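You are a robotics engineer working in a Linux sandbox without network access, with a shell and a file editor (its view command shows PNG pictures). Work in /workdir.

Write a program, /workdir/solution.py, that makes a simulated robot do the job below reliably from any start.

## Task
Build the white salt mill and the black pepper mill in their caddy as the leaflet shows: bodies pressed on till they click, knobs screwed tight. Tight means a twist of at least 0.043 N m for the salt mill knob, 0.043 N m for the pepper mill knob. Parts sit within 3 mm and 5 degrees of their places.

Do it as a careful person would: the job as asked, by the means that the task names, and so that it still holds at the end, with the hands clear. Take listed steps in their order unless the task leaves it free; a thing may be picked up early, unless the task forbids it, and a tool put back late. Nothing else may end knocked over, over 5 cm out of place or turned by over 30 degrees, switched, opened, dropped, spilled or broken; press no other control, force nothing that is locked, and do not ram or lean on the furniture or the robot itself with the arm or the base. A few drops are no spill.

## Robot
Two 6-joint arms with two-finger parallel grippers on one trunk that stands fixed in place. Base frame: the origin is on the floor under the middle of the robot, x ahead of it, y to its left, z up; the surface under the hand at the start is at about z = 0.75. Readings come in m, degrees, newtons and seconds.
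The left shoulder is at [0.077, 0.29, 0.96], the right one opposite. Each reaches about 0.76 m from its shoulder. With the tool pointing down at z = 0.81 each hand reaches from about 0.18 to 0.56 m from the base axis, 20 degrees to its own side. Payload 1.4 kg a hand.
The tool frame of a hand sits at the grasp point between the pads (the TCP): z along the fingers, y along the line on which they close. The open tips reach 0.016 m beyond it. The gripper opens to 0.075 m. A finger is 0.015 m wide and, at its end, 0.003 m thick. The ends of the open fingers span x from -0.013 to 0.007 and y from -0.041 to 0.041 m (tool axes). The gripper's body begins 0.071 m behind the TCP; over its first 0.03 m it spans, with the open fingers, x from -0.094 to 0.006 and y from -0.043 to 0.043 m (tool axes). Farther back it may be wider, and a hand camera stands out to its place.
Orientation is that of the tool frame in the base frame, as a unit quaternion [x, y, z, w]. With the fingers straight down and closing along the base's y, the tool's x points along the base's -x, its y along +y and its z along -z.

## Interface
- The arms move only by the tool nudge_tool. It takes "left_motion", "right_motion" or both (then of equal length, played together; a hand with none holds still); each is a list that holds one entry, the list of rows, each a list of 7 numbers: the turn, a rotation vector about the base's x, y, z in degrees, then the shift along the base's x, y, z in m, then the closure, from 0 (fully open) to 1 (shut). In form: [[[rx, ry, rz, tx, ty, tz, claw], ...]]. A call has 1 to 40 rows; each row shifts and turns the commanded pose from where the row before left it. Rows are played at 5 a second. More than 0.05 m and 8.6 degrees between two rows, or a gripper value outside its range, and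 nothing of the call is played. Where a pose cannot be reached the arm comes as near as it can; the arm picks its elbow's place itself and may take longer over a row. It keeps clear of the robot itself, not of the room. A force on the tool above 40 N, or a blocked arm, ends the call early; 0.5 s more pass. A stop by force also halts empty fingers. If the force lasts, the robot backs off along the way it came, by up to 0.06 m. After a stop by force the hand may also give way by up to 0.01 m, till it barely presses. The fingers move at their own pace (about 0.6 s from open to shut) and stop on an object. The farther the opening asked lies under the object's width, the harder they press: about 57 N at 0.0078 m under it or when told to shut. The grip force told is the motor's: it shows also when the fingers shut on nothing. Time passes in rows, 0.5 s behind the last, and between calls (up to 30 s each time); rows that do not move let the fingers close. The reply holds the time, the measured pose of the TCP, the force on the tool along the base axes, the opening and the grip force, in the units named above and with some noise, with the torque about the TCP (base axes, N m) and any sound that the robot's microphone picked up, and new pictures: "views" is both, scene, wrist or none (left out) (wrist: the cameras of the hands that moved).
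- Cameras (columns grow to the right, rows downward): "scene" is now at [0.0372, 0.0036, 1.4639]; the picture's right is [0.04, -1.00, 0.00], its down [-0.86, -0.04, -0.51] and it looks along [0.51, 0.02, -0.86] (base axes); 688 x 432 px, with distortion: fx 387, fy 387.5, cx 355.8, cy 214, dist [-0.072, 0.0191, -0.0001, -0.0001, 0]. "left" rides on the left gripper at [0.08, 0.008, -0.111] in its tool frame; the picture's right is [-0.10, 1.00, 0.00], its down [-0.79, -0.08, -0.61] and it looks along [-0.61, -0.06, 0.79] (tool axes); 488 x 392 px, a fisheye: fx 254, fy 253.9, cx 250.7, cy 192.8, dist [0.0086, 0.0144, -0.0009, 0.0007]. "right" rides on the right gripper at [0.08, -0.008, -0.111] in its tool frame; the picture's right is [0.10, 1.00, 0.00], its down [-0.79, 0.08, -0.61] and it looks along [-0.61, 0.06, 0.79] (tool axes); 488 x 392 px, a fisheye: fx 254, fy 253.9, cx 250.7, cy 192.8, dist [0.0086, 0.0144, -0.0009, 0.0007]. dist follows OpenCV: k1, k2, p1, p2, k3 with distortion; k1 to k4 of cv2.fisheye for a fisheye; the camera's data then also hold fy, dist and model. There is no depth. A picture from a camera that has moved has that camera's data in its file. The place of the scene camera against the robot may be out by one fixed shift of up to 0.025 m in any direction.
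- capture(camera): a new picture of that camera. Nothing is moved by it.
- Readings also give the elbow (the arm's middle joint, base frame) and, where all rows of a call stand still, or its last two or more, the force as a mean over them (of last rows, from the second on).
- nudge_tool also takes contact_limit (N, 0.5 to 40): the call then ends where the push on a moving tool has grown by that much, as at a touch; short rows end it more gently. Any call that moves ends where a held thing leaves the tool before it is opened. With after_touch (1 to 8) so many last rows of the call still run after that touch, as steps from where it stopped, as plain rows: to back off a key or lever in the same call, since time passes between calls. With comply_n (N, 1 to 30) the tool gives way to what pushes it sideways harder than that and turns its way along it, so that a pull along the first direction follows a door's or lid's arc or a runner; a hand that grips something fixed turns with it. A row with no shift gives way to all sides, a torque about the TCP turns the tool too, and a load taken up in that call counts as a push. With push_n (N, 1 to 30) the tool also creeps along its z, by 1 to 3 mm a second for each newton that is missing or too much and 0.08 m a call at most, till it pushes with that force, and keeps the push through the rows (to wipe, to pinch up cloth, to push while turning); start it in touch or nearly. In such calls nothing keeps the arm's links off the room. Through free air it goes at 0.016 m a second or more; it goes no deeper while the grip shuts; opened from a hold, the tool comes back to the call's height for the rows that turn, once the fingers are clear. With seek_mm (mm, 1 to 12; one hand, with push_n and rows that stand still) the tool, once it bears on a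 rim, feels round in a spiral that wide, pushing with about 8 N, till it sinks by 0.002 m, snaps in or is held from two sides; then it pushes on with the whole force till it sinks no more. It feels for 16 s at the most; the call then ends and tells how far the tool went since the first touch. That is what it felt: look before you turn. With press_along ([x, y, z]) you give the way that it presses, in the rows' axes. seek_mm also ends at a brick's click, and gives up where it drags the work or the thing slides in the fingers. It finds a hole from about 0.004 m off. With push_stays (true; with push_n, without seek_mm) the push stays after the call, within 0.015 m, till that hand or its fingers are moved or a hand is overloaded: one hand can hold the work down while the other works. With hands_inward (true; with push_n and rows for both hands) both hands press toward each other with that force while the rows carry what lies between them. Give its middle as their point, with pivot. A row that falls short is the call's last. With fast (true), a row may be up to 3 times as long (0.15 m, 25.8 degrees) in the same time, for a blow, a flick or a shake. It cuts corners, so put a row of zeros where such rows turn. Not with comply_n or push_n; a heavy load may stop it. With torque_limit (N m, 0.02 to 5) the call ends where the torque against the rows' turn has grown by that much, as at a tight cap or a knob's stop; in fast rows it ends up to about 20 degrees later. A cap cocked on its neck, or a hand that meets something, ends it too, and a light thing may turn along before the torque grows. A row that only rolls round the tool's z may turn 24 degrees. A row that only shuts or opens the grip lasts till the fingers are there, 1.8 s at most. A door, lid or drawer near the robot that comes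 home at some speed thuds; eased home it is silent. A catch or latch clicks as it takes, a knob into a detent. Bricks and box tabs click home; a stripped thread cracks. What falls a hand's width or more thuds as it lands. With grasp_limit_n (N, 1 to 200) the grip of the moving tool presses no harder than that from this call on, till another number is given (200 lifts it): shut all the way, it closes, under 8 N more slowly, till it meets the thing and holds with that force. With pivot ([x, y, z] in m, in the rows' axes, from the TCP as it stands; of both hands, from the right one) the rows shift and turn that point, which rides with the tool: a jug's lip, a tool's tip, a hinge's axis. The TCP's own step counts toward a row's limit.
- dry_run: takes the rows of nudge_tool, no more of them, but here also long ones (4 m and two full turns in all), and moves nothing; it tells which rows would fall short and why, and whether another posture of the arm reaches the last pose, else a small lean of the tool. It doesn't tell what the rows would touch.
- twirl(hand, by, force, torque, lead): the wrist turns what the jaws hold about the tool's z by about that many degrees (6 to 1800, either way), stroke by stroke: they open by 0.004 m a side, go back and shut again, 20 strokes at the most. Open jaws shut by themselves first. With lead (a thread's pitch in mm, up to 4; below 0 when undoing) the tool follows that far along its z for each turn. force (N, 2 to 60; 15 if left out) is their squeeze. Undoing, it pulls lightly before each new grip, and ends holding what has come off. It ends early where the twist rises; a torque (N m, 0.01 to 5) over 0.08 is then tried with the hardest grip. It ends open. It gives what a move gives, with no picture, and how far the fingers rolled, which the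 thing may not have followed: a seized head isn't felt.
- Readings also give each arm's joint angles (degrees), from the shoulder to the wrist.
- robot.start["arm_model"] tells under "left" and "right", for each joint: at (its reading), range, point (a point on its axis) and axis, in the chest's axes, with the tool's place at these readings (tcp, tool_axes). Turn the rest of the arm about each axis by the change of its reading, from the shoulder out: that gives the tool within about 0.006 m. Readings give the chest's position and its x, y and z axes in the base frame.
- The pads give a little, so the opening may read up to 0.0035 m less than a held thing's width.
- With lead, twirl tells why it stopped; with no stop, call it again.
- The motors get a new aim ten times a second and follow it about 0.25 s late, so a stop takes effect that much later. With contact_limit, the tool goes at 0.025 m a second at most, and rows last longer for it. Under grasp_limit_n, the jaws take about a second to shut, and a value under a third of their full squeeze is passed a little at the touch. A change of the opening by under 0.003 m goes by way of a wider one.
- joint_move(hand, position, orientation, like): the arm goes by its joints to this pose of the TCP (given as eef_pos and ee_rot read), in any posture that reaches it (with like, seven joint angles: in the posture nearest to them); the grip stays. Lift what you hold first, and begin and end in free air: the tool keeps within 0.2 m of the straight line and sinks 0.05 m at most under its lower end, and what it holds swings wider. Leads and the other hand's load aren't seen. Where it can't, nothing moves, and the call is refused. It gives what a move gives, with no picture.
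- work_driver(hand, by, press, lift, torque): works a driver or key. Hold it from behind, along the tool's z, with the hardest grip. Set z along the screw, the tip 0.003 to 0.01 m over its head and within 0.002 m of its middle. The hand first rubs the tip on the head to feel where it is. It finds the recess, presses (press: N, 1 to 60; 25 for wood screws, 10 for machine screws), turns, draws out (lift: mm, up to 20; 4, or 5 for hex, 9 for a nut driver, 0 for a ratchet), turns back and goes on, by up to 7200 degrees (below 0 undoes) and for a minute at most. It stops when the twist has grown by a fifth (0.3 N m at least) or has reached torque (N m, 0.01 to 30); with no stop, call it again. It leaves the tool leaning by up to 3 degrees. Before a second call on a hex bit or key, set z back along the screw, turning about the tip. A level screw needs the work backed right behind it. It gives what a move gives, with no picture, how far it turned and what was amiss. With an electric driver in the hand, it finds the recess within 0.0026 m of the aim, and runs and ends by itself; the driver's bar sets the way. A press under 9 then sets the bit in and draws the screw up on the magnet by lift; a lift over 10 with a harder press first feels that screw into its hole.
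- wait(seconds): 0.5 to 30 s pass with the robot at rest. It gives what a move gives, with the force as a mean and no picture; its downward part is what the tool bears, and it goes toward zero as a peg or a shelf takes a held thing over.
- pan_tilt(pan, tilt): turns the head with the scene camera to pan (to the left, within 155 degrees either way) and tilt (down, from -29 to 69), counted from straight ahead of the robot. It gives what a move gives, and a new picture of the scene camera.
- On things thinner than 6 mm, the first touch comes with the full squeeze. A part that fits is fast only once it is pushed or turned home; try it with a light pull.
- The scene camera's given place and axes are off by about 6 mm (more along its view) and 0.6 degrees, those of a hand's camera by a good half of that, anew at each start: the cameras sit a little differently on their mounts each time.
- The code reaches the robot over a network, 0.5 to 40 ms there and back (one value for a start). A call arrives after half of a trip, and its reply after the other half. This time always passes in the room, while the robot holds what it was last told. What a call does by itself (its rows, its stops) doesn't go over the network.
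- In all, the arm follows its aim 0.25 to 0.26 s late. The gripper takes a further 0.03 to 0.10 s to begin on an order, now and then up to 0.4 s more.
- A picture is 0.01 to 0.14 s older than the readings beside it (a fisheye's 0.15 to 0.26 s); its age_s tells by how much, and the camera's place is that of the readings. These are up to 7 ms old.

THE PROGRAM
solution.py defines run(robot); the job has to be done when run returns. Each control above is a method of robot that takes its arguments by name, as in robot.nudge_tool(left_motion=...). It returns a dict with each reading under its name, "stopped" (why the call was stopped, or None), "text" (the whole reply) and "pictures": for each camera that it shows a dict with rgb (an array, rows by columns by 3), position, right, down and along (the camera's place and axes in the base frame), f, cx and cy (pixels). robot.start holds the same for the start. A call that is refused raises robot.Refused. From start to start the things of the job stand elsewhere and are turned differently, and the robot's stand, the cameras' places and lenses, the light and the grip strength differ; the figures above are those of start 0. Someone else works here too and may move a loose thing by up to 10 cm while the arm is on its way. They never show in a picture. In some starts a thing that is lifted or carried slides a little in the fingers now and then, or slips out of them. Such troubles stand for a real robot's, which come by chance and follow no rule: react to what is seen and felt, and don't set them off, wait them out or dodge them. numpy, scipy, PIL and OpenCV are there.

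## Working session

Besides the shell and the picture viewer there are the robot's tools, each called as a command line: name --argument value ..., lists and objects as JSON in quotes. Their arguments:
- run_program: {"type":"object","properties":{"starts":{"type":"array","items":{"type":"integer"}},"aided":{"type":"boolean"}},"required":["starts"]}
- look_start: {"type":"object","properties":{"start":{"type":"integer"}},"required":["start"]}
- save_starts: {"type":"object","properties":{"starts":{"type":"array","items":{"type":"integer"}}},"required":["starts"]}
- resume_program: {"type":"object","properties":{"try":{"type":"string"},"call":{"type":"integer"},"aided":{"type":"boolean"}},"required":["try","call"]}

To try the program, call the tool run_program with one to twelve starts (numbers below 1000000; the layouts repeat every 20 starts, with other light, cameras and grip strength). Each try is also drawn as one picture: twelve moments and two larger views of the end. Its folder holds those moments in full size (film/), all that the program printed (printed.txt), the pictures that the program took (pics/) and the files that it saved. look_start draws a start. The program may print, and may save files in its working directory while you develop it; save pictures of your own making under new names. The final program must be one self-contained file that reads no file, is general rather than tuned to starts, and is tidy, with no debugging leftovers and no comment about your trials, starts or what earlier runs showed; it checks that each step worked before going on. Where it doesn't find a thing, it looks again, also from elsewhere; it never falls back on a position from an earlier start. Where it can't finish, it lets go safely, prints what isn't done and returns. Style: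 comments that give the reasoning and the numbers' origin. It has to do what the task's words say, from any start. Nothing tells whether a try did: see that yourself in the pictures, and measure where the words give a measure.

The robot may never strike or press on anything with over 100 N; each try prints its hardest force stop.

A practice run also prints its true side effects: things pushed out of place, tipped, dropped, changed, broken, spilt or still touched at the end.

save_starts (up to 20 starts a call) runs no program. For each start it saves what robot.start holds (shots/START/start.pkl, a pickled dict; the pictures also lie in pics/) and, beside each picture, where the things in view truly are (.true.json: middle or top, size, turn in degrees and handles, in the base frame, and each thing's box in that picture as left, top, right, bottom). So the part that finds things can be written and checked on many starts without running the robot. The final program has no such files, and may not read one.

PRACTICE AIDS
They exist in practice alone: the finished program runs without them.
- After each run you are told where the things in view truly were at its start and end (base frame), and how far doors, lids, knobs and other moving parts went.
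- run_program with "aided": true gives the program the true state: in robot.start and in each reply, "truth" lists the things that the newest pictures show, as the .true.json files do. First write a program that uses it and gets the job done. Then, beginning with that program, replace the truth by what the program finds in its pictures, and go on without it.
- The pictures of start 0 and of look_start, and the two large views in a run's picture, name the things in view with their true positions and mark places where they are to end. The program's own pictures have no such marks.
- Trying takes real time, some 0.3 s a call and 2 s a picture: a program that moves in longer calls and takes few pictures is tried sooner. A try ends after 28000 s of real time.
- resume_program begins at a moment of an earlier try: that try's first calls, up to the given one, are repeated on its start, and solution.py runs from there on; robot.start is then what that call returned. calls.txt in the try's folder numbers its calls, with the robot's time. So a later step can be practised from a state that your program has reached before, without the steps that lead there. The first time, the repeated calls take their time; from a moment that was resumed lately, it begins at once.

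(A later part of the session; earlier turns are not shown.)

```bash
cd /workdir; cat src/p3_view.py src/p4_arm.py
```

```text
# ---------------------------------------------------------------- what is believed

class Belief:
    """A Kalman filter's state: small corrections to every uncertain quantity, and their covariance."""

    def __init__(self):
        self.x, self.P = np.zeros(0), np.zeros((0, 0))

    def add(self, spread):
        n = len(spread)
        self.x, self.P = np.pad(self.x, (0, n)), np.pad(self.P, (0, n))
        block = slice(len(self.x) - n, len(self.x))
        self.forget(block, spread)
        return block

    def forget(self, block, spread):
        self.x[block] = self.P[block, :] = self.P[:, block] = 0
        self.loosen(block, spread)

    def loosen(self, block, spread):
        self.P[block, block] += np.diag(np.square(spread))

    def confirm(self, A):
        """A measurement A @ state, with unit noise, came out as expected."""
        AP = A @ self.P
        self.P -= AP.T @ np.linalg.solve(AP @ A.T + np.eye(len(A)), AP)

    def fade(self, block, kept, spread):
        self.x[block] *= kept
        self.P[block, :] *= kept
        self.P[:, block] *= kept
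        self.loosen(block, spread * np.sqrt(1 - kept ** 2))


def spread(shift, tilt):
    """Standard deviations of a pose, from mm and degrees (one number or three of each)."""
    return np.r_[np.ones(3) * shift * MM, np.ones(3) * tilt * DEG]


class Frame:
    """An uncertain pose that rides on a parent frame, or on the room where that is None."""

    def __init__(self, belief, parent=None, p=np.zeros(3), R=np.eye(3), doubt=np.zeros(6)):
        self.belief, self.block = belief, belief.add(doubt)
        self.parent, self.p, self.R = parent, np.array(p, float), R

    def attach(self, parent, p, R, doubt):
        self.parent, self.p, self.R = parent, np.array(p, float), R
        self.belief.forget(self.block, doubt)

    def local(self):
        x = self.belief.x[self.block]
        return self.p + x[:3], turn(x[3:]) @ self.R

    def pose(self):
        p, R = self.local()
        if self.parent is None:
            return p, R
        origin, axes = self.parent.pose()
        return origin + axes @ p, axes @ R

    def twists(self):
        """The frame's shift and turn about the room's origin for a unit of each state."""
        if self.parent is None:
            G, axes = np.zeros((6, len(self.belief.x))), np.eye(3)
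        else:
            G, axes = self.parent.twists(), self.parent.pose()[1]
        G[:, self.block] = np.block([[axes, skew(self.pose()[0]) @ axes], [0 * axes, axes]])
        return G


class Thing(Frame):
    def __init__(self, belief, kind, mill=None):
        super().__init__(belief)
        self.kind, self.mill, self.shape = kind, mill, SHAPES.get(kind)
        self.name = f"{mill} {kind}" if mill else kind
        self.found = self.home = self.fallen = False
        # The glossy black parts mirror the table at their edges, and so look this much smaller.
        self.gloss = 0.22 * (mill == "pepper" and kind in ("body", "head", "knob"))

    def attach(self, parent, p, R, doubt):
        super().attach(parent, p, R, doubt)
        self.found = True

    def carriers(self):
        """This thing, and the things that it stands on."""
        return [self, *self.parent.carriers()] if isinstance(self.parent, Thing) else [self]

    def known(self):
        return all(t.found for t in self.carriers())

    def upright(self):
        return self.pose()[1][2, 2] > np.cos(12 * DEG)

    def pieces(self, least=0.0):
        return [placed(X, *self.pose()) for X in self.shape.pieces(least)]


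# ---------------------------------------------------------------- pictures

class View:
    """A picture with its lens; the camera's pose is a Frame, so it follows the belief."""

    def __init__(self, picture, camera):
        self.camera, self.fisheye = camera, picture["model"] == "fisheye"
        self.K = np.array([[picture["f"], 0, picture["cx"]], [0, picture["fy"], picture["cy"]], [0, 0, 1.0]])
        self.dist = np.array(picture["dist"], float)
        self.rgb = picture["rgb"]
        self.image = cv2.GaussianBlur(self.rgb.astype(np.float32), (0, 0), 0.6)
        self.height, self.width = self.rgb.shape[:2]
        self.free = np.pad(np.ones((self.height - 8, self.width - 8), np.uint8), 4)
        if self.fisheye:
            v, u = np.ogrid[:self.height, :self.width]
            self.free[np.hypot(u - self.K[0, 2], v - self.K[1, 2]) > 1.06 * self.K[0, 0]] = 0
        self.responses = {}
        self.refresh()

    def refresh(self):
        self.p, self.R = self.camera.pose()

    def project(self, X):
        c, k = (np.reshape(X, (-1, 3)) - self.p) @ self.R, self.dist
        if self.fisheye:
            r = np.hypot(c[:, 0], c[:, 1]) + 1e-12
            angle = np.arctan2(r, c[:, 2])
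            scale = angle * np.polyval([*k[::-1], 1], np.minimum(angle, 1.4) ** 2) / r
            x, y = c[:, 0] * scale, c[:, 1] * scale
        else:
            x, y = c[:, :2].T / np.maximum(c[:, 2], 0.01)
            r2 = np.minimum(x * x + y * y, 2.5)
            scale = np.polyval([k[4], k[1], k[0], 1], r2)
            x, y = (x * scale + 2 * k[2] * x * y + k[3] * (r2 + 2 * x * x),
                    y * scale + 2 * k[3] * x * y + k[2] * (r2 + 2 * y * y))
        return np.c_[self.K[0, 0] * x + self.K[0, 2], self.K[1, 1] * y + self.K[1, 2]]

    def rays(self, uv):
        undistort = cv2.fisheye.undistortPoints if self.fisheye else cv2.undistortPoints
        xy = undistort(np.array(uv, float).reshape(-1, 1, 2), self.K, self.dist).reshape(-1, 2)
        return unit(np.c_[xy, np.ones(len(xy))] @ self.R.T)

    def on_plane(self, uv, z):
        d = self.rays(uv)
        return self.p + d * ((z - self.p[2]) / np.minimum(d[:, 2], -1e-3))[:, None]

    def flow(self, X):
        """Pixels moved for a unit twist of the points: an array points x 2 x 6."""
        uv = self.project(X)
        g = np.stack([self.project(X + step) - uv for step in np.eye(3) * 1e-5], axis=2) * 1e5
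        return np.concatenate([g, np.cross(X[:, None], g)], axis=2)

    def at(self, image, uv):
        u = np.clip(uv[..., 0] + 0.5, 0, self.width - 1).astype(int)
        return image[np.clip(uv[..., 1] + 0.5, 0, self.height - 1).astype(int), u]

    def sample(self, uv):
        uv = uv.astype(np.float32)
        return cv2.remap(self.image, uv[..., 0], uv[..., 1], cv2.INTER_CUBIC, borderMode=cv2.BORDER_REPLICATE)

    def cover(self, X, margin):
        """Mark the outline of the points X, and margin pixels round it, as not to be used."""
        if ((X - self.p) @ self.R[:, 2]).max() > 0:
            hull = cv2.convexHull(np.clip(self.project(X), -4000, 4000).round().astype(np.int32))
            cv2.fillConvexPoly(self.free, hull, 0)
            cv2.polylines(self.free, [hull], True, 0, 2 * margin + 1)

    def response(self, slack):
        """For eight directions, how clearly an edge runs that way within slack pixels."""
        if slack not in self.responses:
            gx, gy = (cv2.Sobel(self.image, -1, k, 1 - k, scale=1 / 8) for k in (1, 0))
            xx, xy, yy = ((a * b).sum(axis=2) for a, b in ((gx, gx), (gx, gy), (gy, gy)))
            disc = cv2.getStructuringElement(cv2.MORPH_ELLIPSE, (2 * slack + 1,) * 2)
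            maps, faint = [], 3 + 0.045 * self.image.mean(axis=2)
            for a in np.arange(8) * np.pi / 8:
                c, s = float(np.cos(a)), float(np.sin(a))
                share = (xx * c * c + 2 * xy * c * s + yy * s * s) / (xx + yy + faint ** 2)
                maps.append(cv2.GaussianBlur(cv2.dilate(share * share * self.free, disc), (0, 0), 0.3 + slack / 2))
            self.responses[slack] = np.stack(maps)
        return self.responses[slack]

    def edge_score(self, uv, normals, slack, unseen=0.2):
        """The response at outline points; points that can't be seen get a middling value."""
        u = np.clip(uv[..., 0] + 0.5, 0, self.width - 1).astype(np.int32)
        v = np.clip(uv[..., 1] + 0.5, 0, self.height - 1).astype(np.int32)
        way = np.round(np.arctan2(normals[..., 1], normals[..., 0]) * 8 / np.pi).astype(int) % 8
        return np.where(self.free[v, u], self.response(slack)[way, v, u], unseen)

    def steps(self, uv, normals, reach):
        """Offset along the normals to the most likely colour step, and that step's strength."""
        s = np.arange(-np.ceil(2 * reach) - 3, np.ceil(2 * reach) + 4) / 2
        colours = self.sample(uv[:, None] + s[:, None] * normals[:, None])
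        slope = np.linalg.norm(colours[:, 2:] - colours[:, :-2], axis=2)
        s, middle = s[2:-2], slope[:, 1:-1]
        peak = (middle >= slope[:, :-2]) & (middle > slope[:, 2:])
        merit = peak * np.sqrt(middle) * np.exp(-0.5 * (s / (0.8 * reach)) ** 2)
        i, j = np.arange(len(uv)), merit.argmax(axis=1)
        a, b, c = slope[i, j], slope[i, j + 1], slope[i, j + 2]
        strength = b * peak[i, j] / (4 + 0.08 * colours[i, j + 2].mean(axis=1))
        return s[j] + 0.25 * np.clip((a - c) / np.minimum(a - 2 * b + c, -1e-6), -1, 1), strength


def hidden(X, eye, solids):
    """Which points lie behind one of the solids, given as (shape, place, axes)."""
    out = np.zeros(len(X), bool)
    far = np.linalg.norm(eye - X, axis=1)
    way = (eye - X) / far[:, None]
    for shape, p, R in solids:
        x, e = (X - p) @ R, way @ R
        a = e[:, 0] ** 2 + e[:, 1] ** 2 + 1e-12
        b = (x[:, 0] * e[:, 0] + x[:, 1] * e[:, 1]) / a
        half = np.sqrt(np.maximum(b * b - (x[:, 0] ** 2 + x[:, 1] ** 2 - shape.radius ** 2) / a, 0))
        ends = np.sort(np.c_[-x[:, 2], shape.height - x[:, 2]] / (e[:, 2:] + 1e-9), axis=1)
        first = np.maximum(np.maximum(-b - half, ends[:, 0]), 0.5 * MM)
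        last = np.minimum(np.minimum(half - b, ends[:, 1]), far)
        k = np.nonzero((last > first) & ~out)[0]
        if len(k):
            s = first[k, None] + (last - first)[k, None] * np.linspace(0, 1, 28) ** 1.5
            out[k] = shape.inside(x[k, None] + s[..., None] * e[k, None]).any(axis=1)
    return out


def outline(view, shape, p, R, solids, gap=2.0):
    """The visible edge points of a shape, about gap pixels apart: in its own frame, and their
    outward normals in the picture."""
    rows = shape.edges((view.p - p) @ R)
    X = rows[:, :3] @ R.T + p
    uv = view.project(X)
    k = np.nonzero(view.at(view.free, uv))[0]
    cell = np.floor(uv[k] / gap).astype(int)
    k = k[np.unique(cell[:, 0] * 4096 + cell[:, 1], return_index=True)[1]]
    if len(k):
        k = k[~hidden(X[k], view.p, solids)]
    along, out = (view.project(X[k] + rows[k, i:i + 3] @ R.T * 1e-5) - uv[k] for i in (3, 6))
    normals = unit(along[:, ::-1] * [-1, 1])
    return rows[k, :3], normals * np.where((normals * out).sum(axis=1) < 0, -1, 1)[:, None]


class Trace:
    """One thing's outline in one picture, and what it tells about their relative pose."""

    # What the edges can't tell, in pixels: a shift common to all of them, and a swelling by
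    # blur and shadow.
    SCATTER, COMMON = 0.6, np.array([0.15, 0.15, 0.3])

    def __init__(self, view, thing, solids):
        self.view, self.thing = view, thing
        self.points, self.normals = outline(view, thing.shape, *thing.pose(), solids)
        self.support = 0.0

    def linearise(self):
        p, R = self.thing.pose()
        X = self.points @ R.T + p
        self.uv, self.flow = self.view.project(X), self.view.flow(X)
        self.G = self.thing.twists() - self.view.camera.twists()
        self.J = np.einsum("ni,nij->nj", self.normals, self.flow)

    def doubt(self):
        """How many pixels the outline may lie from where it is expected."""
        C = self.G @ self.thing.belief.P @ self.G.T
        return np.sqrt(np.einsum("nij,jk,nik->n", self.flow, C, self.flow).mean())

    def measure(self, reach):
        self.reach = reach
        self.offsets, strength = self.view.steps(self.uv, self.normals, reach)
        self.offsets += self.thing.gloss
        self.clear = np.minimum(strength, 1) ** 2
        self.swell = 0.0

    def equations(self, change):
        """Rows A, y with A @ (change of the state) = y up to unit noise; stray edges count less."""
        miss = self.offsets - self.J @ (self.G @ change) - self.swell
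        self.support = np.mean(np.sqrt(self.clear) * np.exp(-0.5 * (miss / 0.7) ** 2))
        scatter = self.SCATTER * max(1.0, self.reach / 2)
        weight = np.sqrt(self.clear / (1 + (miss / (0.3 * self.reach)) ** 2) ** 1.5) / scatter
        rows = np.c_[self.normals, np.ones(len(miss)), self.J, self.offsets] * weight[:, None]
        prior = np.pad(np.diag(1 / self.COMMON), ((0, 7), (0, 7)))
        T = np.linalg.qr(np.vstack([rows, prior]), mode="r")
        self.swell = np.linalg.solve(T[:3, :3], T[:3, 9] - T[:3, 3:9] @ (self.G @ change))[2]
        return T[3:9, 3:9] @ self.G, T[3:9, 9]


def search(belief, view, traces, rng, count=2500):
    """Move the state to where the outlines lie best on the picture's edges, by trying many
    draws from its uncertainty and then, ever more finely, round the best of them."""
    G = np.vstack([t.G for t in traces])
    values, vectors = np.linalg.eigh(G @ belief.P @ G.T)
    kept = values > 1e-12
    to_state = belief.P @ G.T @ vectors[:, kept] / np.sqrt(values[kept])
    thin = max(1, sum(len(t.uv) for t in traces) // 250)
    uv, normals = (np.vstack([getattr(t, name)[::thin] for t in traces]) for name in ("uv", "normals"))
    moves = np.vstack([t.flow[::thin].reshape(-1, 6) @ t.G @ to_state for t in traces])
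    _, sizes, modes = np.linalg.svd(moves / np.sqrt(len(uv)), full_matrices=False)
    modes, sizes = modes[sizes > 0.5], sizes[sizes > 0.5]
    moves = (moves @ modes.T).T.astype(np.float32)
    best, stride = np.zeros((1, len(sizes))), np.full(len(sizes), 1.3)
    for slack in (5, 3, 2, 1):
        if slack > 1 and sizes.max(initial=0) < 1.5 * slack:
            continue
        draws = best[rng.integers(len(best), size=count)] + stride * rng.standard_normal((count, len(sizes)))
        draws = np.vstack([best, draws])
        places = uv.astype(np.float32) + (draws.astype(np.float32) @ moves).reshape(len(draws), -1, 2)
        merit = view.edge_score(places, normals, slack).mean(axis=1) - 0.002 * (draws ** 2).sum(axis=1)
        best, stride = draws[np.argsort(-merit)[:12]], np.minimum(0.6 * slack / sizes, 0.5)
        count = 700
    belief.x += to_state @ modes.T @ best[0]
    view.refresh()


def settle(belief, view, traces, prior, reaches):
    """Gauss-Newton steps of the state toward the edges, from the prior state; returns the
    covariance that would follow."""
    for reach in reaches:
        for trace in traces:
            trace.linearise()
            trace.measure(reach)
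        change = np.zeros_like(prior)
        for _ in range(4):
            A, y = (np.concatenate(part) for part in zip(*(t.equations(change) for t in traces)))
            AP = A @ belief.P
            gain = np.linalg.solve(AP @ A.T + np.eye(len(y)), AP).T
            change = prior - belief.x + gain @ (y + A @ (belief.x - prior))
        belief.x += change
        view.refresh()
    P = belief.P - gain @ AP
    return (P + P.T) / 2


# ---------------------------------------------------------------- an arm

class Arm:
    """One arm: where its tool truly is, given the readings, and how to bring it somewhere.

    The readings come from the motors. The true pose differs by an offset of each joint, a sag
    in proportion to its load, its play, and the seat of the arm's base; all are states of the
    belief, learnt from the hand's pictures. "drift" takes up the rest near the present posture.
    """

    # As the readings show: how far each joint trails its aim by friction (the shoulder the more,
    # the more it bears), how far it hangs, how exactly it comes to rest (it slips in jumps),
    # and its stiffness in N m a radian.
    FRICTION = np.array([0.2, 0.35, 0.4, 0.56, 0.42, 0.4]) * DEG
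    BY_LOAD, HANG = np.array([0, 0.07, 0, 0, 0, 0]) * DEG, np.array([0, 0.15, 0, 0.1, 0.05, 0]) * DEG
    SCATTER = np.array([0.1, 0.17, 0.25, 0.17, 0.13, 0.13]) * DEG
    STIFFNESS = np.array([80, 80, 80, 10, 10, 10])
    DRIFT = np.array([0.07, 0.08, 0.1, 0.12, 0.12, 0.12]) * DEG

    def __init__(self, belief, name, reply):
        self.belief, self.name, self.side = belief, name, SIDE[name]
        self.base = Frame(belief, None, shoulder(self.side), np.eye(3), spread(10, np.array([0.3, 1.0, 0.2])))
        self.offset = belief.add(np.full(6, 2.0 * DEG))
        self.sag = belief.add(np.array([0, 0.2, 0.2, 0.8, 0.8, 0.3]) * DEG)
        self.play = belief.add(np.array([0.25, 0.05, 0.05, 0.1, 0.15, 0.15]) * DEG)
        self.drift = belief.add(self.DRIFT)
        # The camera's given place, and the given doubt of it.
        self.camera = Frame(belief, self, [0.0804, 0.008 * self.side, -0.1113],
                            rz((90 + 5.6 * self.side) * DEG) @ rx(-37.74 * DEG), spread(3, 0.3))
        self.fingers = Thing(belief, "fingers")
        self.fingers.attach(self, np.zeros(3), np.eye(3), np.zeros(6))
        self.q, self.flank, self.closure, self.held = None, np.zeros(6), 0.0, None
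        self.resting = self.steadying = False
        self.barred = []  # postures beyond which the robot wouldn't go
        self.trail, self.run, self.meant = np.zeros((2, 6)), np.zeros(6), np.zeros(6)
        self.read(reply)
        self.aim = self.read_pose

    def read(self, reply):
        """Take the readings: the joint angles are given to 0.1 degrees, the TCP more finely."""
        angles = np.array(reply[self.name + "_joint angles"])[[0, 1, 3, 4, 5, 6]]
        q = (angles - [0, 0, 90, 90, 90, 0]) * [-self.side, 1, 1, 1, self.side, self.side] * DEG
        self.read_pose = (np.array(reply[self.name + "_eef_pos"]),
                          Rotation.from_quat(reply[self.name + "_ee_rot"]).as_matrix())
        p, R, points, axes = forward(self.side, q)
        weights = 0.06 * DEG / spread(0.1, 0.05)
        J = np.c_[np.cross(axes, p - points), axes].T * weights[:, None]
        miss = np.r_[self.read_pose[0] - p, turn_vector(self.read_pose[1] @ R.T)] * weights
        q += np.linalg.solve(J.T @ J + np.eye(6), J.T @ miss)
        if self.q is not None:
            moved = q - self.q
            self.flank = np.clip(self.flank + moved / (0.3 * DEG) * (np.abs(moved) > 0.08 * DEG), -1, 1)
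            self.belief.fade(self.drift, np.exp(-np.linalg.norm(moved) / 0.35 - 0.01), self.DRIFT)
        self.q, self.loads = q, weight_torques(*forward(self.side, q))
        self.opening = reply[self.name + "_grip_width"]
        self.force = np.array(reply.get(self.name + "_mean force", reply[self.name + "_force"]))
        self.moment = np.array(reply[self.name + "_moment"])

    def bent(self, loads, flank):
        x = self.belief.x
        return x[self.offset] + x[self.sag] * loads + x[self.play] * flank + x[self.drift]

    def posture(self):
        return self.q + self.bent(self.loads, self.flank)

    def chain(self, posture=None):
        p, R, points, axes = forward(self.side, self.posture() if posture is None else posture)
        origin, seat = self.base.pose()
        root = shoulder(self.side)
        return origin + seat @ (p - root), seat @ R, origin + (points - root) @ seat.T, axes @ seat.T

    def pose(self):
        return self.chain()[:2]

    def twists(self):
        _, _, points, axes = self.chain()
        J, G = np.c_[np.cross(points, axes), axes].T, self.base.twists()
        G[:, self.offset] = G[:, self.drift] = J
        G[:, self.sag], G[:, self.play] = J * self.loads, J * self.flank
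        return G

    def grip(self):
        """The held part's pose in the tool frame, leaving out its turn about its own axis."""
        place, axes = self.held.local()
        return place, (turn_onto(DOWN @ axes[:, 2], UP) @ DOWN).T

    def posture_for(self, p, R):
        """The true joint angles for a true pose, or for arrays of poses."""
        origin, seat = self.base.pose()
        return inverse(self.side, (p - origin) @ seat + shoulder(self.side), seat.T @ R)

    def leeway(self, posture):
        """Both the true joints and their readings must keep off the stops."""
        return np.minimum(leeway(posture), leeway(posture - self.bent(self.loads, self.flank)))

    def reading_for(self, posture):
        loads = weight_torques(*forward(self.side, posture))
        q = posture - self.bent(loads, self.flank)
        # A joint that turns back first crosses its play.
        return posture - self.bent(loads, np.clip(self.flank + (q - self.q) / (0.6 * DEG), -1, 1))

    def line(self, p, R, step=0.02):
        """Postures along the straight way from here to a pose, as far as the arm reaches."""
        p0, R0 = self.pose()
        swing = turn_vector(R @ R0.T)
        n = int(max(np.linalg.norm(p - p0) / step, np.linalg.norm(swing) / (6 * DEG))) + 1
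        # The last steps are shorter, so that the arm doesn't overshoot.
        shares = np.r_[1:n, n - 0.4, n - 0.13, n] / n if step > 0.006 else np.r_[1:n + 1] / n
        path = np.array([self.posture_for(p0 + (p - p0) * k, turn(swing * k) @ R0) for k in shares])
        return path[np.cumsum(self.leeway(path) < min(-3 * DEG, self.leeway(self.posture()))) == 0]

    def arc(self, point):
        """How a point of the tool frame moves for a radian of the shoulder."""
        origin, axes, points, hinges = self.chain()
        return np.cross(hinges[1], origin + axes @ point - points[1])

    def trimmed(self, p, R, point, weights):
        """The posture nearest to a pose that a small move can be trusted to reach, or None if
        staying is as good. Each joint that moves adds its scatter, so few are moved. The miss
        (shift and turn) is taken at a point of the tool frame and multiplied by weights."""
        origin, axes, points, hinges = self.chain()
        J = weights @ np.c_[np.cross(hinges, origin + axes @ point - points), hinges].T
        miss = weights @ np.r_[p - origin + (R - axes) @ point, turn_vector(R @ axes.T)]
        best, least = None, miss @ miss
        for moved in list(product((0, 1), repeat=6))[1:]:
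            step = np.linalg.solve((J * moved).T @ (J * moved) + np.eye(6) / (8 * DEG) ** 2, (J * moved).T @ miss)
            cost = np.sum((J @ step - miss) ** 2) + np.sum((J * moved * self.SCATTER) ** 2)
            if cost < least and self.leeway(self.posture() + step) > -3 * DEG:
                best, least = self.posture() + step, cost
        return best

    def friction(self):
        return self.FRICTION + self.BY_LOAD * np.abs(self.loads)

    def rows(self, path, push=0.0, point=np.zeros(3)):
        """Rows for nudge_tool through postures. Each moving joint is aimed beyond its waypoint
        by its friction; a joint that has nowhere to go is aimed where it stands. For a downward
        push (N, one value or one for each posture) at a point of the tool frame, each joint is
        aimed farther by what it yields, so that the soft wrist doesn't turn it sideways."""
        rows, last, run = [], self.q, np.zeros(6)
        for posture, force in zip(path, np.broadcast_to(push, len(path))):
            q = self.reading_for(posture)
            moving = np.abs(q - last) > 0.07 * DEG
            step = moving * (q - last)
            run, last = step + run * (run * step >= 0), last + step
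            p, R, points, axes = forward(self.side, q)
            friction = self.FRICTION + self.BY_LOAD * np.abs(weight_torques(p, R, points, axes))
            give = -force * np.cross(axes, p + R @ point - points)[:, 2] / self.STIFFNESS
            trail = self.trail[(run > 0).astype(int), range(6)]
            way = np.where(run != 0, np.sign(run), np.clip(give / (0.3 * DEG), -1, 1))
            rows += self.aim_at(q + way * (friction + trail) - self.HANG + give)
            self.run, self.meant = run, q
        return rows

    def learn_trail(self):
        """After a move through free air: note how far the joints that ran stopped short."""
        k = np.nonzero(np.abs(self.run) > 1.5 * DEG)[0]
        short = np.sign(self.run) * np.clip(self.meant - self.q, -0.6 * DEG, 0.6 * DEG)
        self.trail[(self.run[k] > 0).astype(int), k] += 0.4 * short[k]
        self.trail = np.clip(self.trail, -0.6 * self.FRICTION, 1.2 * self.FRICTION)

    def aim_at(self, q):
        """Rows that bring the aim to these joint angles. The robot takes shifts to 0.1 mm, so
        they are rounded here, or the aim would wander unnoticed."""
        start, goal = inverse(self.side, *self.aim), np.clip(q, LOWEST + 0.3 * DEG, HIGHEST - 0.3 * DEG)
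        start = self.q if np.isnan(start).any() else start
        for n in range(1 + int(np.abs(goal - start).max() / (12 * DEG)), 200):
            steps, (p, R) = [], self.aim
            for k in range(1, n + 1):
                place, axes = forward(self.side, start + (goal - start) * k / n)[:2]
                steps.append(np.r_[(turn_vector(axes @ R.T) / DEG).round(2), (place - p).round(4)])
                p, R = p + steps[-1][3:], turn(steps[-1][:3] * DEG) @ R
            if (np.linalg.norm(np.reshape(steps, (-1, 2, 3)), axis=2) < [8.4, 0.048]).all():
                break
        self.aim = p, R
        return [[*map(float, step), self.closure] for step in steps]

    def lag(self):
        """How far the joints are from their aim, beyond what friction explains."""
        return np.nan_to_num(np.max(np.abs(inverse(self.side, *self.aim) - self.q) - self.friction()))

    def open_to(self, width):
        self.closure = float(np.clip(1 - width / 0.075, 0, 1))

    def ease(self):
        """Rows that take the strain off the joints, so that they neither creep nor spring."""
        return self.rows([self.posture()])

    def still(self, count):
        return [[0.0] * 6 + [self.closure]] * count

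    def pieces(self, posture=None, opening=None):
        """The whole arm as convex sets of points in the room; its links are about 0.09 m thick."""
        p, R, points, _ = self.chain(posture)
        middles = np.vstack([np.linspace(a, b, 4, endpoint=False) for a, b in zip(points[1:4], points[2:5])] + [points[4]])
        balls = middles[:, None] + 0.047 * BALL
        return [placed(X, p, R) for X in hand_pieces(opening or self.opening)] + [np.vstack(pair) for pair in zip(balls, balls[1:])]

    def berth(self, margin, posture=None):
        """The room that the other hand has to leave this one: the margin round all but the
        fingertips, as the shape of the gripper's body is only roughly given."""
        tcp = self.chain(posture)[0]
        return [(X[:, None] + BALL * margin * ramp(np.linalg.norm(X - tcp, axis=1).min(), 0.03, 0.07)).reshape(-1, 3)
                for X in self.pieces(posture, 0.05)]

    def mask(self, view):
        """Leave the hand's own fingers, carriage and body out of its picture."""
        p, R = self.pose()
        for side in (-1, 1):
            corners = np.vstack([FINGER, FINGER_ROOT])
            view.cover(finger_points(corners, self.opening, side) @ R.T + p, 3)
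        for y0, y1, x, z in ((-0.07, 0.07, 0.007, -0.069), (-0.04, 0.023, 0.009, -0.064)):
            ys = np.linspace(y0, y1, 9) if x < 0.01 else (np.linspace(y0, y1, 9) + self.opening / 2) * self.side
            view.cover(np.array([(x, y, depth) for y in ys for depth in (z, -0.16)]) @ R.T + p, 3)
```

```bash
cd /workdir; cat src/p5_find.py src/p6_world.py
```

```text
# ---------------------------------------------------------------- finding things

# Maps of the table have cells of 2 mm, and reach farther than the hands do.
CELL, CORNER, CELLS = 2 * MM, np.array([0.0, -0.8]), (480, 800)
GRID = np.dstack([CORNER + CELL * np.dstack(np.indices(CELLS)), np.full(CELLS, TABLE)])


def cell(X):
    return np.clip((X[..., :2] - CORNER) / CELL + 0.5, 0, np.subtract(CELLS, 1)).astype(np.int32)


def disc(radius):
    return cv2.getStructuringElement(cv2.MORPH_ELLIPSE, (2 * radius + 1,) * 2)


def ramp(value, low, high):
    return np.clip((value - low) / (high - low), 0, 1)


def fill(image, cells, value):
    hull = cv2.convexHull(np.ascontiguousarray(cells[:, ::-1] * 8, np.float32)).round().astype(np.int32)
    return cv2.fillConvexPoly(image, hull, value, shift=3)


class Chart:
    """A picture laid flat on the table, and how clearly each cell shows something other than
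    wood. Colours count against the wood nearby, so light, shade and cast don't matter."""

    def __init__(self, view):
        self.view, self.eye = view, view.p
        uv = view.project(GRID).reshape(*CELLS, 2)
        steep = np.linalg.norm(GRID - view.p, axis=2) < 2.2 * (view.p[2] - TABLE)
        self.seen = (view.at(view.free, uv) > 0) & steep
        red, green, blue = np.log(np.maximum(view.sample(uv), 0) + 6).transpose(2, 0, 1)
        colour = np.dstack([red - blue, green - 0.6 * red - 0.4 * blue, (red + green + blue) / 3])
        # Wood is the only warm colour that covers much of the table.
        usual = np.median(colour[self.seen & (colour[..., 0] > 0.3)], axis=0) if self.seen.any() else np.zeros(3)
        wood = self.seen & (np.abs(colour - usual) < [0.25, 0.1, 0.7]).all(axis=2)
        for _ in range(2):
            weight = np.float32(wood)[..., None]
            sums = cv2.GaussianBlur(cv2.resize(np.dstack([colour * weight, weight]), None, fx=0.25, fy=0.25,
                                               interpolation=cv2.INTER_AREA), (0, 0), 4)
            warmth, tint, light = (colour - cv2.resize((sums[..., :3] + 0.003 * usual) / (sums[..., 3:] + 0.003),
                                                       CELLS[::-1])).transpose(2, 0, 1)
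            # The kit is white, grey, steel and black; what is green or orange isn't of it.
            foreign = np.maximum(ramp(tint, 0.1, 0.25), ramp(warmth, 0.25, 0.5)) * ramp(light, -0.9, -0.6)
            self.odd = np.max([ramp(-warmth, 0.08, 0.33), ramp(-light, 0.3, 0.6), foreign], axis=0)
            wood = self.seen & (cv2.dilate(self.odd, disc(2)) < 0.2)
        self.light, self.explained = light, np.zeros(CELLS, np.uint8)
        # Nothing of the kit is 0.12 m both ways; the robot's base shows before the table's edge.
        vast = cv2.morphologyEx(np.uint8(~self.seen | (self.odd > 0.4)), cv2.MORPH_OPEN, np.ones((61, 61), np.uint8))
        self.blind = (vast > 0) | ~self.seen | (GRID[..., 0] < 0.22) | (cv2.dilate(foreign, disc(2)) > 0.6)

    def shadow(self, X):
        """Where points show in the chart, in cells."""
        reach = (self.eye[2] - TABLE) / np.maximum(self.eye[2] - X[..., 2:], 0.02)
        return (self.eye[:2] + (X[..., :2] - self.eye[:2]) * reach - CORNER) / CELL

    def explain(self, thing):
        for X in thing.pieces(0.005):
            fill(self.explained, self.shadow(X), 1)

    def evidence(self):
        """1 for what may be a part, 0 for wood, and a half where the picture can't tell."""
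        blind = self.blind | (cv2.dilate(self.explained, disc(2)) > 0)
        return np.pad(np.where(blind, 0.5, self.odd), 200, constant_values=0.5).astype(np.float32)

    def filled(self, thing):
        """How much of a thing's outline shows something."""
        inner = np.zeros(CELLS, np.uint8)
        for X in thing.pieces():
            fill(inner, self.shadow(X), 1)
        return self.evidence()[200:-200, 200:-200][inner > 0].mean() if inner.any() else 0.5

    def match(self, evidence, shape, p, R, reach):
        """Shift a shape by up to reach cells to where it covers the most evidence and has the
        least just round it. Returns the difference of the two, and the place."""
        spots = [self.shadow(placed(X, p, R)) for X in shape.pieces()]
        low = np.floor(np.vstack(spots).min(axis=0)).astype(int) - 5
        high = np.ceil(np.vstack(spots).max(axis=0)).astype(int) + 6
        if (low < reach - 200).any() or (high > np.add(CELLS, 200 - reach)).any():
            return 0.0, p
        inner = np.zeros(high - low, np.uint8)
        for spot in spots:
            fill(inner, spot - low, 1)
        outer = cv2.dilate(inner, disc(4)) - cv2.dilate(inner, disc(1))
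        window = evidence[tuple(slice(a + 200 - reach, b + 200 + reach) for a, b in zip(low, high))]
        scores = cv2.matchTemplate(window, np.float32(inner / inner.sum() - outer / outer.sum()), cv2.TM_CCORR)
        shift = np.subtract(np.unravel_index(scores.argmax(), scores.shape), reach)
        return scores.max(), p + np.r_[shift * CELL * (1 - shape.height / 2 / (self.eye[2] - TABLE)), 0]

    def sharpen(self, shape, p, R):
        """Move a shape a little to where its rims lie best on the picture's edges. Returns how
        well they do, and the pose."""
        points, normals = outline(self.view, shape, p, R, [(shape, p, R)], 1.0)
        if len(points) < 5:
            return 0.0, p, R
        places = p + np.array([(x, y, 0) for x in range(-3, 4) for y in range(-3, 4)]) * MM
        turns = [rz(a * DEG) @ R for a in range(-3, 4)] if isinstance(shape, Slab) else [R]
        uv = self.view.project(np.array([placed(points, places, axes) for axes in turns])).reshape(-1, len(points), 2)
        merits = self.view.edge_score(uv, normals, 0).mean(axis=1)
        return merits.max(), places[merits.argmax() % len(places)], turns[merits.argmax() // len(places)]

    def lightness(self, X):
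        cells = cell(self.shadow(X) * CELL + CORNER)
        return self.light[cells[..., 0], cells[..., 1]]

    def sightings(self, shape, least):
        """Poses on the table at which the shape stands out by least or more: (score, p, R)."""
        evidence, found = self.evidence(), []
        shown = (evidence * (evidence != 0.5))[200:-200, 200:-200]
        girth = min(shape.half) if isinstance(shape, Slab) else shape.radius
        if girth < 0.012:
            # A small part is a spot of its own, not much larger than itself, and not the end of something.
            _, spots, sizes, _ = cv2.connectedComponentsWithStats(cv2.dilate(np.uint8(shown > 0.25), disc(1)))
            shown = shown * (sizes[spots, 4] * CELL ** 2 < (4.6 * girth) ** 2 + 0.0003)
        mass = cv2.blur(shown, (int(1.4 * girth / CELL),) * 2)
        turns = [rz(a * DEG) for a in range(0, 180, 6)] if isinstance(shape, Slab) else [np.eye(3)]
        # A shape's outline changes slowly with its place, so one serves for a tile of 25 cells.
        for tile in np.unique(np.argwhere(mass > least) // 25, axis=0):
            p = np.r_[CORNER + (tile * 25 + 12) * CELL, TABLE]
            p[:2] += (self.eye - p)[:2] * shape.height / 2 / (self.eye[2] - TABLE)
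            score, p, R = max(((*self.match(evidence, shape, p, R, 13), R) for R in turns), key=lambda m: m[0])
            if score > 0.7 * least:
                found.append(max(((*self.match(evidence, shape, p, spin @ R, 5), spin @ R)
                                  for spin in turns[:2] + turns[-1:]), key=lambda m: m[0]))
        found.sort(key=lambda m: -m[0])
        return [(score, p, R) for k, (score, p, R) in enumerate(found)
                if score > least and mass[tuple(cell(self.shadow(p + UP * shape.height / 2) * CELL + CORNER))] > 0.2
                and all(np.linalg.norm(p - other[1]) > girth for other in found[:k])]


@lru_cache
def aspects(shape):
    """The edges that an eye 0.3 m off sees from every 6 degrees round a part's y axis: 70 rows of
    place (from the part's middle) and direction each, and how long they are in all."""
    middle, sets = UP * shape.height / 2, []
    for R in (ry(a * DEG) for a in range(0, 181, 6)):
        eye = middle + 0.3 * R[:, 2]
        rows = shape.edges(eye)
        rows = rows[~hidden(rows[:, :3], eye, [(shape, 0 * UP, np.eye(3))]), :6] - [*middle, 0, 0, 0]
        sets.append(rows[np.unique(np.floor(rows[:, :3] @ R[:, :2] / (1.5 * MM)), axis=0, return_index=True)[1]])
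    lengths = np.array([len(rows) for rows in sets])
    return np.array([rows[np.linspace(0, len(rows) - 1, 70).astype(int)] for rows in sets]), lengths / lengths.mean()


class Hunt:
    """The search for a fallen part in several pictures. It may lie any way up and lean on other
    things, so its middle and the direction of its axis are both free."""

    def __init__(self, charts, shape, known, rng):
        self.charts, self.shape, self.rng, self.evidence = charts, shape, rng, []
        bare = np.ones(CELLS, np.uint8)
        for X in (X for thing in known for X in thing.pieces()):
            fill(bare, cell(X), 0)
        self.alone = cv2.distanceTransform(bare, cv2.DIST_L2, 3) * CELL > np.hypot(shape.radius, shape.height / 2) + 0.003
        for chart in charts:
            chart.explained[:] = 0
            for thing in known:
                chart.explain(thing)
                # The part may lie on a slab, so a slab's edges stay in the picture.
                for X in thing.pieces() if thing.mill else ():
                    chart.view.cover(X, 1)
            chart.view.responses.clear()
            self.evidence.append(chart.evidence()[200:-200, 200:-200] - 0.5)

    def colours(self, k, X):
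        cells = cell(self.charts[k].shadow(X) * CELL + CORNER)
        return self.evidence[k][cells[..., 0], cells[..., 1]]

    def spots(self, places):
        """Those places on the table over which two pictures or more show something."""
        X = places + UP * min(self.shape.radius, 0.01)
        return places[np.sum([self.colours(k, X) for k in range(len(self.charts))], axis=0) > 0.6]

    def merits(self, middles, axes, slack):
        """How well poses suit the pictures' edges and colours. Chance edges score about 0.3."""
        (rows, lengths), total, count = aspects(self.shape), np.zeros(len(axes)), np.full(len(axes), 0.5)
        for k, chart in enumerate(self.charts):
            view = chart.view
            seen = view.at(view.free, view.project(middles)) > 0
            if seen.any():
                sight, z = unit(view.p - middles[seen]), axes[seen]
                y = unit(np.cross(z, sight))
                pose = middles[seen], np.stack([np.cross(y, z), y, z], axis=-1)
                aspect = np.round(np.arccos(np.clip((sight * z).sum(axis=1), -1, 1)) / (6 * DEG)).astype(int)
                X, along = rows[aspect, :, :3], rows[aspect, :, 3:]
                uv, on = (view.project(placed(Y, *pose)).reshape(len(z), -1, 2) for Y in (X, X + MM * along))
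                edges = view.edge_score(uv, (on - uv)[..., ::-1] * [-1, 1], slack, 0.3).mean(axis=1) - 0.3
                total[seen] += edges * lengths[aspect] + 0.6 * self.colours(k, placed(X * [0.6, 0.6, 0.9], *pose)).mean(axis=1)
                count += seen
        # A part rests on the table or on something low. With nothing to lean on, it is on an end or on its side.
        gap, alone = middles[:, 2] - self.shape.depth(axes) - TABLE, self.alone[tuple(cell(middles).T)]
        aslant = np.abs(axes[:, 2]) * np.hypot(axes[:, 0], axes[:, 1])
        return total / count - 2 * np.abs(gap) - 20 * np.maximum(np.maximum(-gap, gap * alone) - 0.002, 0) - 0.4 * aslant * alone

    def best(self, places, count):
        """Try many poses that cover one of the places, and then, ever more finely, round the best
        of them and round the best of each direction. Returns the merit, middle and axis."""
        shape, rng = self.shape, self.rng
        # A third stand upright; of the rest, half lie the flatter the more slender the part is.
        flat = rng.choice([1, 1.5 * shape.radius / shape.height, 1e4], count)
        axes = unit(rng.standard_normal((count, 3)) * np.c_[np.ones((count, 2)), flat])
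        middles = places[rng.integers(len(places), size=count)]
        middles[:, :2] += axes[:, :2] * rng.uniform(-0.5, 0.5, (count, 1)) * shape.height
        middles[:, 2] += shape.depth(axes) + rng.exponential(0.003, count)
        for slack, kept in ((4, 150), (4, 90), (2, 45), (2, 24), (1, 12), (1, 6), (1, 0)):
            merits = self.merits(middles, axes, slack)
            order = np.argsort(-merits)
            if not kept:
                return merits[order[0]], middles[order[0]], axes[order[0]]
            leaders = np.sort(np.unique(np.round(axes[order] * 2.5), axis=0, return_index=True)[1])
            best = np.r_[order[:kept], order[leaders[:kept // 3]]]
            k, stride = rng.choice(best, 1200), slack * MM * rng.uniform(0.2, 1.3, (1200, 1))
            swing = 1.5 * stride / max(shape.height / 2, shape.radius)
            middles = np.vstack([middles[best], middles[k] + stride * rng.standard_normal((1200, 3))])
            axes = np.vstack([axes[best], unit(axes[k] + swing * rng.standard_normal((1200, 3)))])

# ---------------------------------------------------------------- the robot and what it knows

MILLS = ("salt", "pepper")
SOCKETS = np.array([(-30, 0, 2), (30, 0, 2)]) * MM
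# What tells the slabs' two ends apart: the caddy's white lettering, and the salt shaft's white cone.
MARKS = {"caddy": box(-65, 65, -37, -28, 18, 18, 3), "holder": box(-34, -26, -4, 4, 14, 20, 3)}
# How light things are, as the logarithm of their ratio to the wood.
TONES = {"salt": (-0.1, 2), "pepper": (-4, -0.15), "spring": (-0.6, 0.2), "salt knob": (0.1, 2), "pepper knob": (-4, -0.6),
         "caddy": (-0.9, 0.6), "holder": (-0.75, 0.15)}
# Things that are looked for together, as they look alike, and how clearly they must stand out.
LOOKALIKES = {("caddy",): 0.55, ("holder",): 0.65, ("body",): 0.6, ("foot", "head"): 0.68, ("ring",): 0.68,
              ("knob",): 0.65, ("spring",): 0.5}


class Setback(Exception):
    """A step didn't work out as planned; the job goes on from what is then seen."""


# A picture or a posture that the geometry can't digest is a setback like any other.
TROUBLES = (Setback, ArithmeticError, LookupError, ValueError, cv2.error)


class World:
    """The robot's calls, and the belief about arms, cameras and things that follows from them."""

    def __init__(self, robot):
        self.robot, self.reply, self.heard, self.adrift = robot, robot.start, "", False
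        self.rng = np.random.default_rng(0)
        self.belief = Belief()
        self.arms = [Arm(self.belief, name, robot.start) for name in SIDE]
        self.head = Frame(self.belief)
        self.caddy, self.holder = Thing(self.belief, "caddy"), Thing(self.belief, "holder")
        self.parts = [Thing(self.belief, kind, mill) for kind in PARTS for mill in MILLS]
        self.things = [self.caddy, self.holder, *self.parts]
        for mill in MILLS:
            self.part(mill, "shaft").attach(*self.socket(mill))
        # Of all else on the table, in cells of 8 mm: how high it can be, and where something was seen.
        self.ceiling, self.suspect = np.full(GRID[::4, ::4].shape[:2], 0.5), False
        self.clutter = np.zeros(CELLS, np.float32)

    def part(self, mill, kind):
        return next(t for t in self.parts if (t.mill, t.kind) == (mill, kind))

    def socket(self, mill):
        """A shaft's pose in its holder, as for attach."""
        return self.holder, SOCKETS[MILLS.index(mill)], np.eye(3), spread(0.6, np.array([0.4, 0.4, 0]))

    def other(self, arm):
        return self.arms[arm is self.arms[0]]

    def known(self):
        return [t for t in self.things if t.known()]

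    # ------------------------------------------------ calls

    def call(self, tool, **arguments):
        try:
            self.reply = getattr(self.robot, tool)(**arguments)
        except self.robot.Refused as refusal:
            self.lose_aim(refusal)
        for arm in self.arms:
            arm.read(self.reply)
        self.heard += " ".join(line for line in self.reply["text"].split("\n") if line.startswith("heard"))
        return self.reply

    def lose_aim(self, why):
        """After a stop the robot's aim is only known to lie near the readings."""
        for arm in self.arms:
            arm.aim = arm.read_pose
        self.adrift = True
        raise Setback(why)

    def play(self, arm, rows, views="none", **options):
        for first in range(0, len(rows), 40):
            reply = self.call("nudge_tool", **{arm.name + "_motion": [rows[first:first + 40]]},
                              views=views if first + 40 >= len(rows) else "none", **options)
            why, thing = reply["stopped"], arm.held
            if "out of reach" in reply["text"]:
                why = "a pose was out of reach"
                arm.barred.append(arm.posture())
            if thing and ("left the tool" in str(why) or arm.opening < 0.4 * PARTS[thing.kind].width):
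                thing.found, thing.fallen, arm.held, why = False, True, None, f"the {thing.name} slipped out of the fingers"
            if why:
                self.lose_aim(why)

    # ------------------------------------------------ following things by their edges

    def take_in(self, view, things, solid=True):
        """Fit the things' outlines to a picture and learn from those that fit; returns how well
        each thing in view fits, from 0 to 1."""
        def traced():
            solids = [(t.shape, *t.pose()) for t in things if solid]
            traces = [t for t in (Trace(view, thing, solids) for thing in things) if len(t.points) >= 10]
            for trace in traces:
                trace.linearise()
            return traces

        prior, traces = self.belief.x.copy(), traced()
        doubt = np.array([t.doubt() for t in traces])
        if (doubt > 2).any():
            search(self.belief, view, traces, self.rng)
        for reaches in ((4, 2.5), (2, 1.5)):
            traces = traced()
            if traces:
                P = settle(self.belief, view, traces, prior, reaches)
        good = [t for t in traces if t.support > 0.3]
        # After a wide search a middling fit may be chance.
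        if not good or np.median(doubt) > 6 and np.mean([t.support for t in traces]) < 0.45:
            self.belief.x = prior
        else:
            self.belief.P = P if len(good) == len(traces) else settle(self.belief, view, good, prior, (1.5,))
        view.refresh()
        return {t.thing: t.support for t in traces}

    def trial(self, view, thing, *pose):
        """How well a thing's outline would fit a picture from where it is, or from another pose
        (given as for attach). The belief stays as it was."""
        kept = thing.parent, thing.p, thing.R, thing.found, self.belief.x.copy(), self.belief.P.copy()
        if pose:
            thing.attach(*pose)
        fit = self.take_in(view, [thing]).get(thing, 0.0)
        thing.parent, thing.p, thing.R, thing.found, self.belief.x, self.belief.P = kept
        view.refresh()
        return fit

    def follow_slide(self, view, thing):
        """A held part may slide along its axis and swivel between the pads. Where its outline fits
        badly, the likeliest such moves are tried, and one is believed if it fits clearly better."""
        (p, R), arm, present = thing.local(), thing.parent, self.trial(view, thing)
        if not 0 < present < 0.67:
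            return
        poses = [(PAD + ry(swivel * DEG) @ (p + slide * MM * R[:, 2] - PAD), ry(swivel * DEG) @ R)
                 for slide in range(-16, 8) for swivel in range(-6, 7)]
        points, normals = outline(view, thing.shape, *thing.pose(), [(thing.shape, *thing.pose())])
        uv = view.project(placed(placed(points, *map(np.array, zip(*poses))), *arm.pose()))
        merits = view.edge_score(uv.reshape(len(poses), -1, 2), normals, 1).mean(axis=1)
        doubt = spread(np.array([1, 0.3, 1]), np.array([0.4, 1, 0.3]))
        fit, pose = max(((self.trial(view, thing, arm, *pose, doubt), pose)
                         for pose in [(p, R), *(poses[k] for k in np.argsort(-merits)[:4])]), key=lambda pair: pair[0])
        if fit > present + 0.13:
            thing.attach(arm, *pose, doubt)

    def tell_apart(self, view, thing):
        """From afar a foot and a head look alike. Where the outline of the other fits clearly
        better in a hand's picture, the two have been mistaken for each other."""
        twin = self.part(thing.mill, "head" if thing.kind == "foot" else "foot")
        here, there = ((None, t.pose()[0], np.eye(3), spread(np.array([5, 5, 0]), 0)) for t in (thing, twin))
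        if not (twin.found and twin.parent) and self.trial(view, twin, *here) > max(0.6, self.trial(view, thing, *here) + 0.12):
            thing.attach(*there)
            thing.found = twin.found
            twin.attach(*here)

    def see(self, arm):
        """Learn from the hand's picture in the last reply."""
        self.view = view = View(self.reply["pictures"][arm.name], arm.camera)
        if arm.opening > 0.06 and not arm.held:
            arm.fingers.shape = Fingers(arm.opening)
            self.take_in(view, [arm.fingers], solid=False)
            view.responses.clear()
        arm.mask(view)
        for X in self.other(arm).pieces():
            view.cover(X, 1)
        # A spring's coils have edges everywhere, so its outline would fit at any height.
        if arm.held and arm.held.kind != "spring":
            self.follow_slide(view, arm.held)
        self.fits = self.take_in(view, self.known())
        for thing, fit in self.fits.items():
            if thing.kind in ("foot", "head") and thing.parent is None and thing.found and not thing.fallen and fit < 0.5:
                self.tell_apart(view, thing)
        for mill in MILLS:
            foot, shaft = self.part(mill, "foot"), self.part(mill, "shaft")
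            # A shaft that has slipped out may have dropped back into its holder.
            if self.holder.found and not shaft.found and self.trial(view, shaft, *self.socket(mill)) > 0.55:
                shaft.attach(*self.socket(mill))
            if foot.parent is self.caddy:
                # The well leaves the foot 1.6 mm each way.
                off = self.belief.x[foot.block][:2]
                off *= 1.8 * MM / max(np.linalg.norm(off), 1.8 * MM)
        return self.fits

    # ------------------------------------------------ finding things by their colour

    def pin(self, view, thing, p, R):
        """Set a thing on the table where it shows in a picture. That ties it to the camera, to
        about a pixel, and so it shares the doubt of the camera's place."""
        slab = isinstance(thing.shape, Slab)
        thing.attach(None, p, R, spread(np.array([200, 200, 0]), np.array([0, 0, 90 * slab])))
        X = placed(thing.shape.cloud[::4] if slab else UP[None] * thing.shape.height / 2, p, R)
        self.belief.confirm(view.flow(X).reshape(-1, 6) @ (thing.twists() - view.camera.twists()) / 0.8)

    def discover(self, chart):
        """Look for all that is missing, large things first, as they hide and resemble the most."""
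        for thing in self.known():
            chart.explain(thing)
        for kinds, least in LOOKALIKES.items():
            while offers := [offer for kind in kinds for offer in self.offers(chart, kind, least)]:
                _, thing, p, R = max(offers, key=lambda offer: offer[0])
                self.pin(chart.view, thing, p, R)
                for t in self.known():
                    if thing in t.carriers():
                        chart.explain(t)
        self.carve(chart)

    def offers(self, chart, kind, least):
        """The sightings that suit a missing thing of a kind: merit, thing and pose."""
        missing, shape = [t for t in self.things if t.kind == kind and not t.found], SHAPES[kind]
        for score, p, R in chart.sightings(shape, least) if missing else ():
            edges, p, R = chart.sharpen(shape, p, R)
            tone = np.median(chart.lightness(placed(shape.cloud * [0.8, 0.8, 1], p, R)))
            for thing in missing:
                if kind in MARKS:
                    # Parts may hide the marks later on, but then the former turn is known.
                    ways, former = (R, rz(np.pi) @ R), thing.pose()
                    R = max(ways, key=lambda R: R[:, 0] @ former[1][:, 0] if former[0].any()
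                            else chart.lightness(placed(MARKS[kind], p, R)).mean())
                darkest, lightest = TONES.get(kind) or TONES.get(thing.name) or TONES[thing.mill]
                if darkest < tone < lightest:
                    # A foot's many fine rims show less clearly than a head's few.
                    yield score + edges + 0.17 * (kind == "foot"), thing, p, R

    def audit(self, chart, things):
        """Check that things still stand where they are thought to, and look for the missing."""
        for thing in things:
            chart.explained[:] = 0
            for t in self.known():
                if thing not in t.carriers():
                    chart.explain(t)
            p, R = thing.pose()
            score, place = chart.match(chart.evidence(), thing.shape, p, R, 12)
            thing.found = chart.filled(thing) > 0.35 and (score < 0.5 or np.linalg.norm(place - p) < 0.007)
        chart.explained[:] = 0
        self.discover(chart)

    def carve(self, chart):
        """Bound the height of all that isn't of the kit: nothing stands where wood shows through."""
        kit = cv2.dilate(chart.explained, disc(4)) > 0
        strange = cv2.morphologyEx(np.uint8(chart.seen & (chart.odd > 0.3) & ~kit), cv2.MORPH_OPEN, disc(2))
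        # Closing fills what shows through a clear thing.
        strange = cv2.dilate(cv2.morphologyEx(strange, cv2.MORPH_CLOSE, disc(12)), disc(2)) > 0
        clear = np.pad(chart.seen[1:-1, 1:-1] & ~strange[1:-1, 1:-1], 1)
        for height in np.r_[0:0.1:0.01, 0.1:0.25:0.02]:
            cells = cell(chart.shadow(GRID[::4, ::4] + UP * height) * CELL + CORNER)
            self.ceiling[clear[cells[..., 0], cells[..., 1]] & (self.ceiling > height)] = height
        # The robot's own base shows before the table's edge.
        self.suspect = self.suspect | (strange & (GRID[..., 0] > 0.24))[::4, ::4]
        tops = np.where(self.suspect & (self.ceiling > 0), TABLE + self.ceiling + 0.005, 0)
        self.clutter = np.roll(np.kron(tops, np.ones((4, 4))), (-2, -2), (0, 1)).astype(np.float32)

    def overview(self):
        """Check and find things with the head's camera; both hands must be at rest."""
        picture = self.call("pan_tilt", pan=0, tilt=52)["pictures"]["scene"]
        first = not self.head.p.any()
        if first:
            axes = np.array([picture[axis] for axis in ("right", "down", "along")]).T
            self.head.attach(None, picture["position"], Rotation.from_matrix(axes).as_matrix(), spread(13, 0.5))
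        view = View(picture, self.head)
        for arm in self.arms:
            for X in arm.pieces():
                view.cover(X, 15 if first else 4)
        self.audit(Chart(view), [t for t in self.known() if t.parent is None])
```

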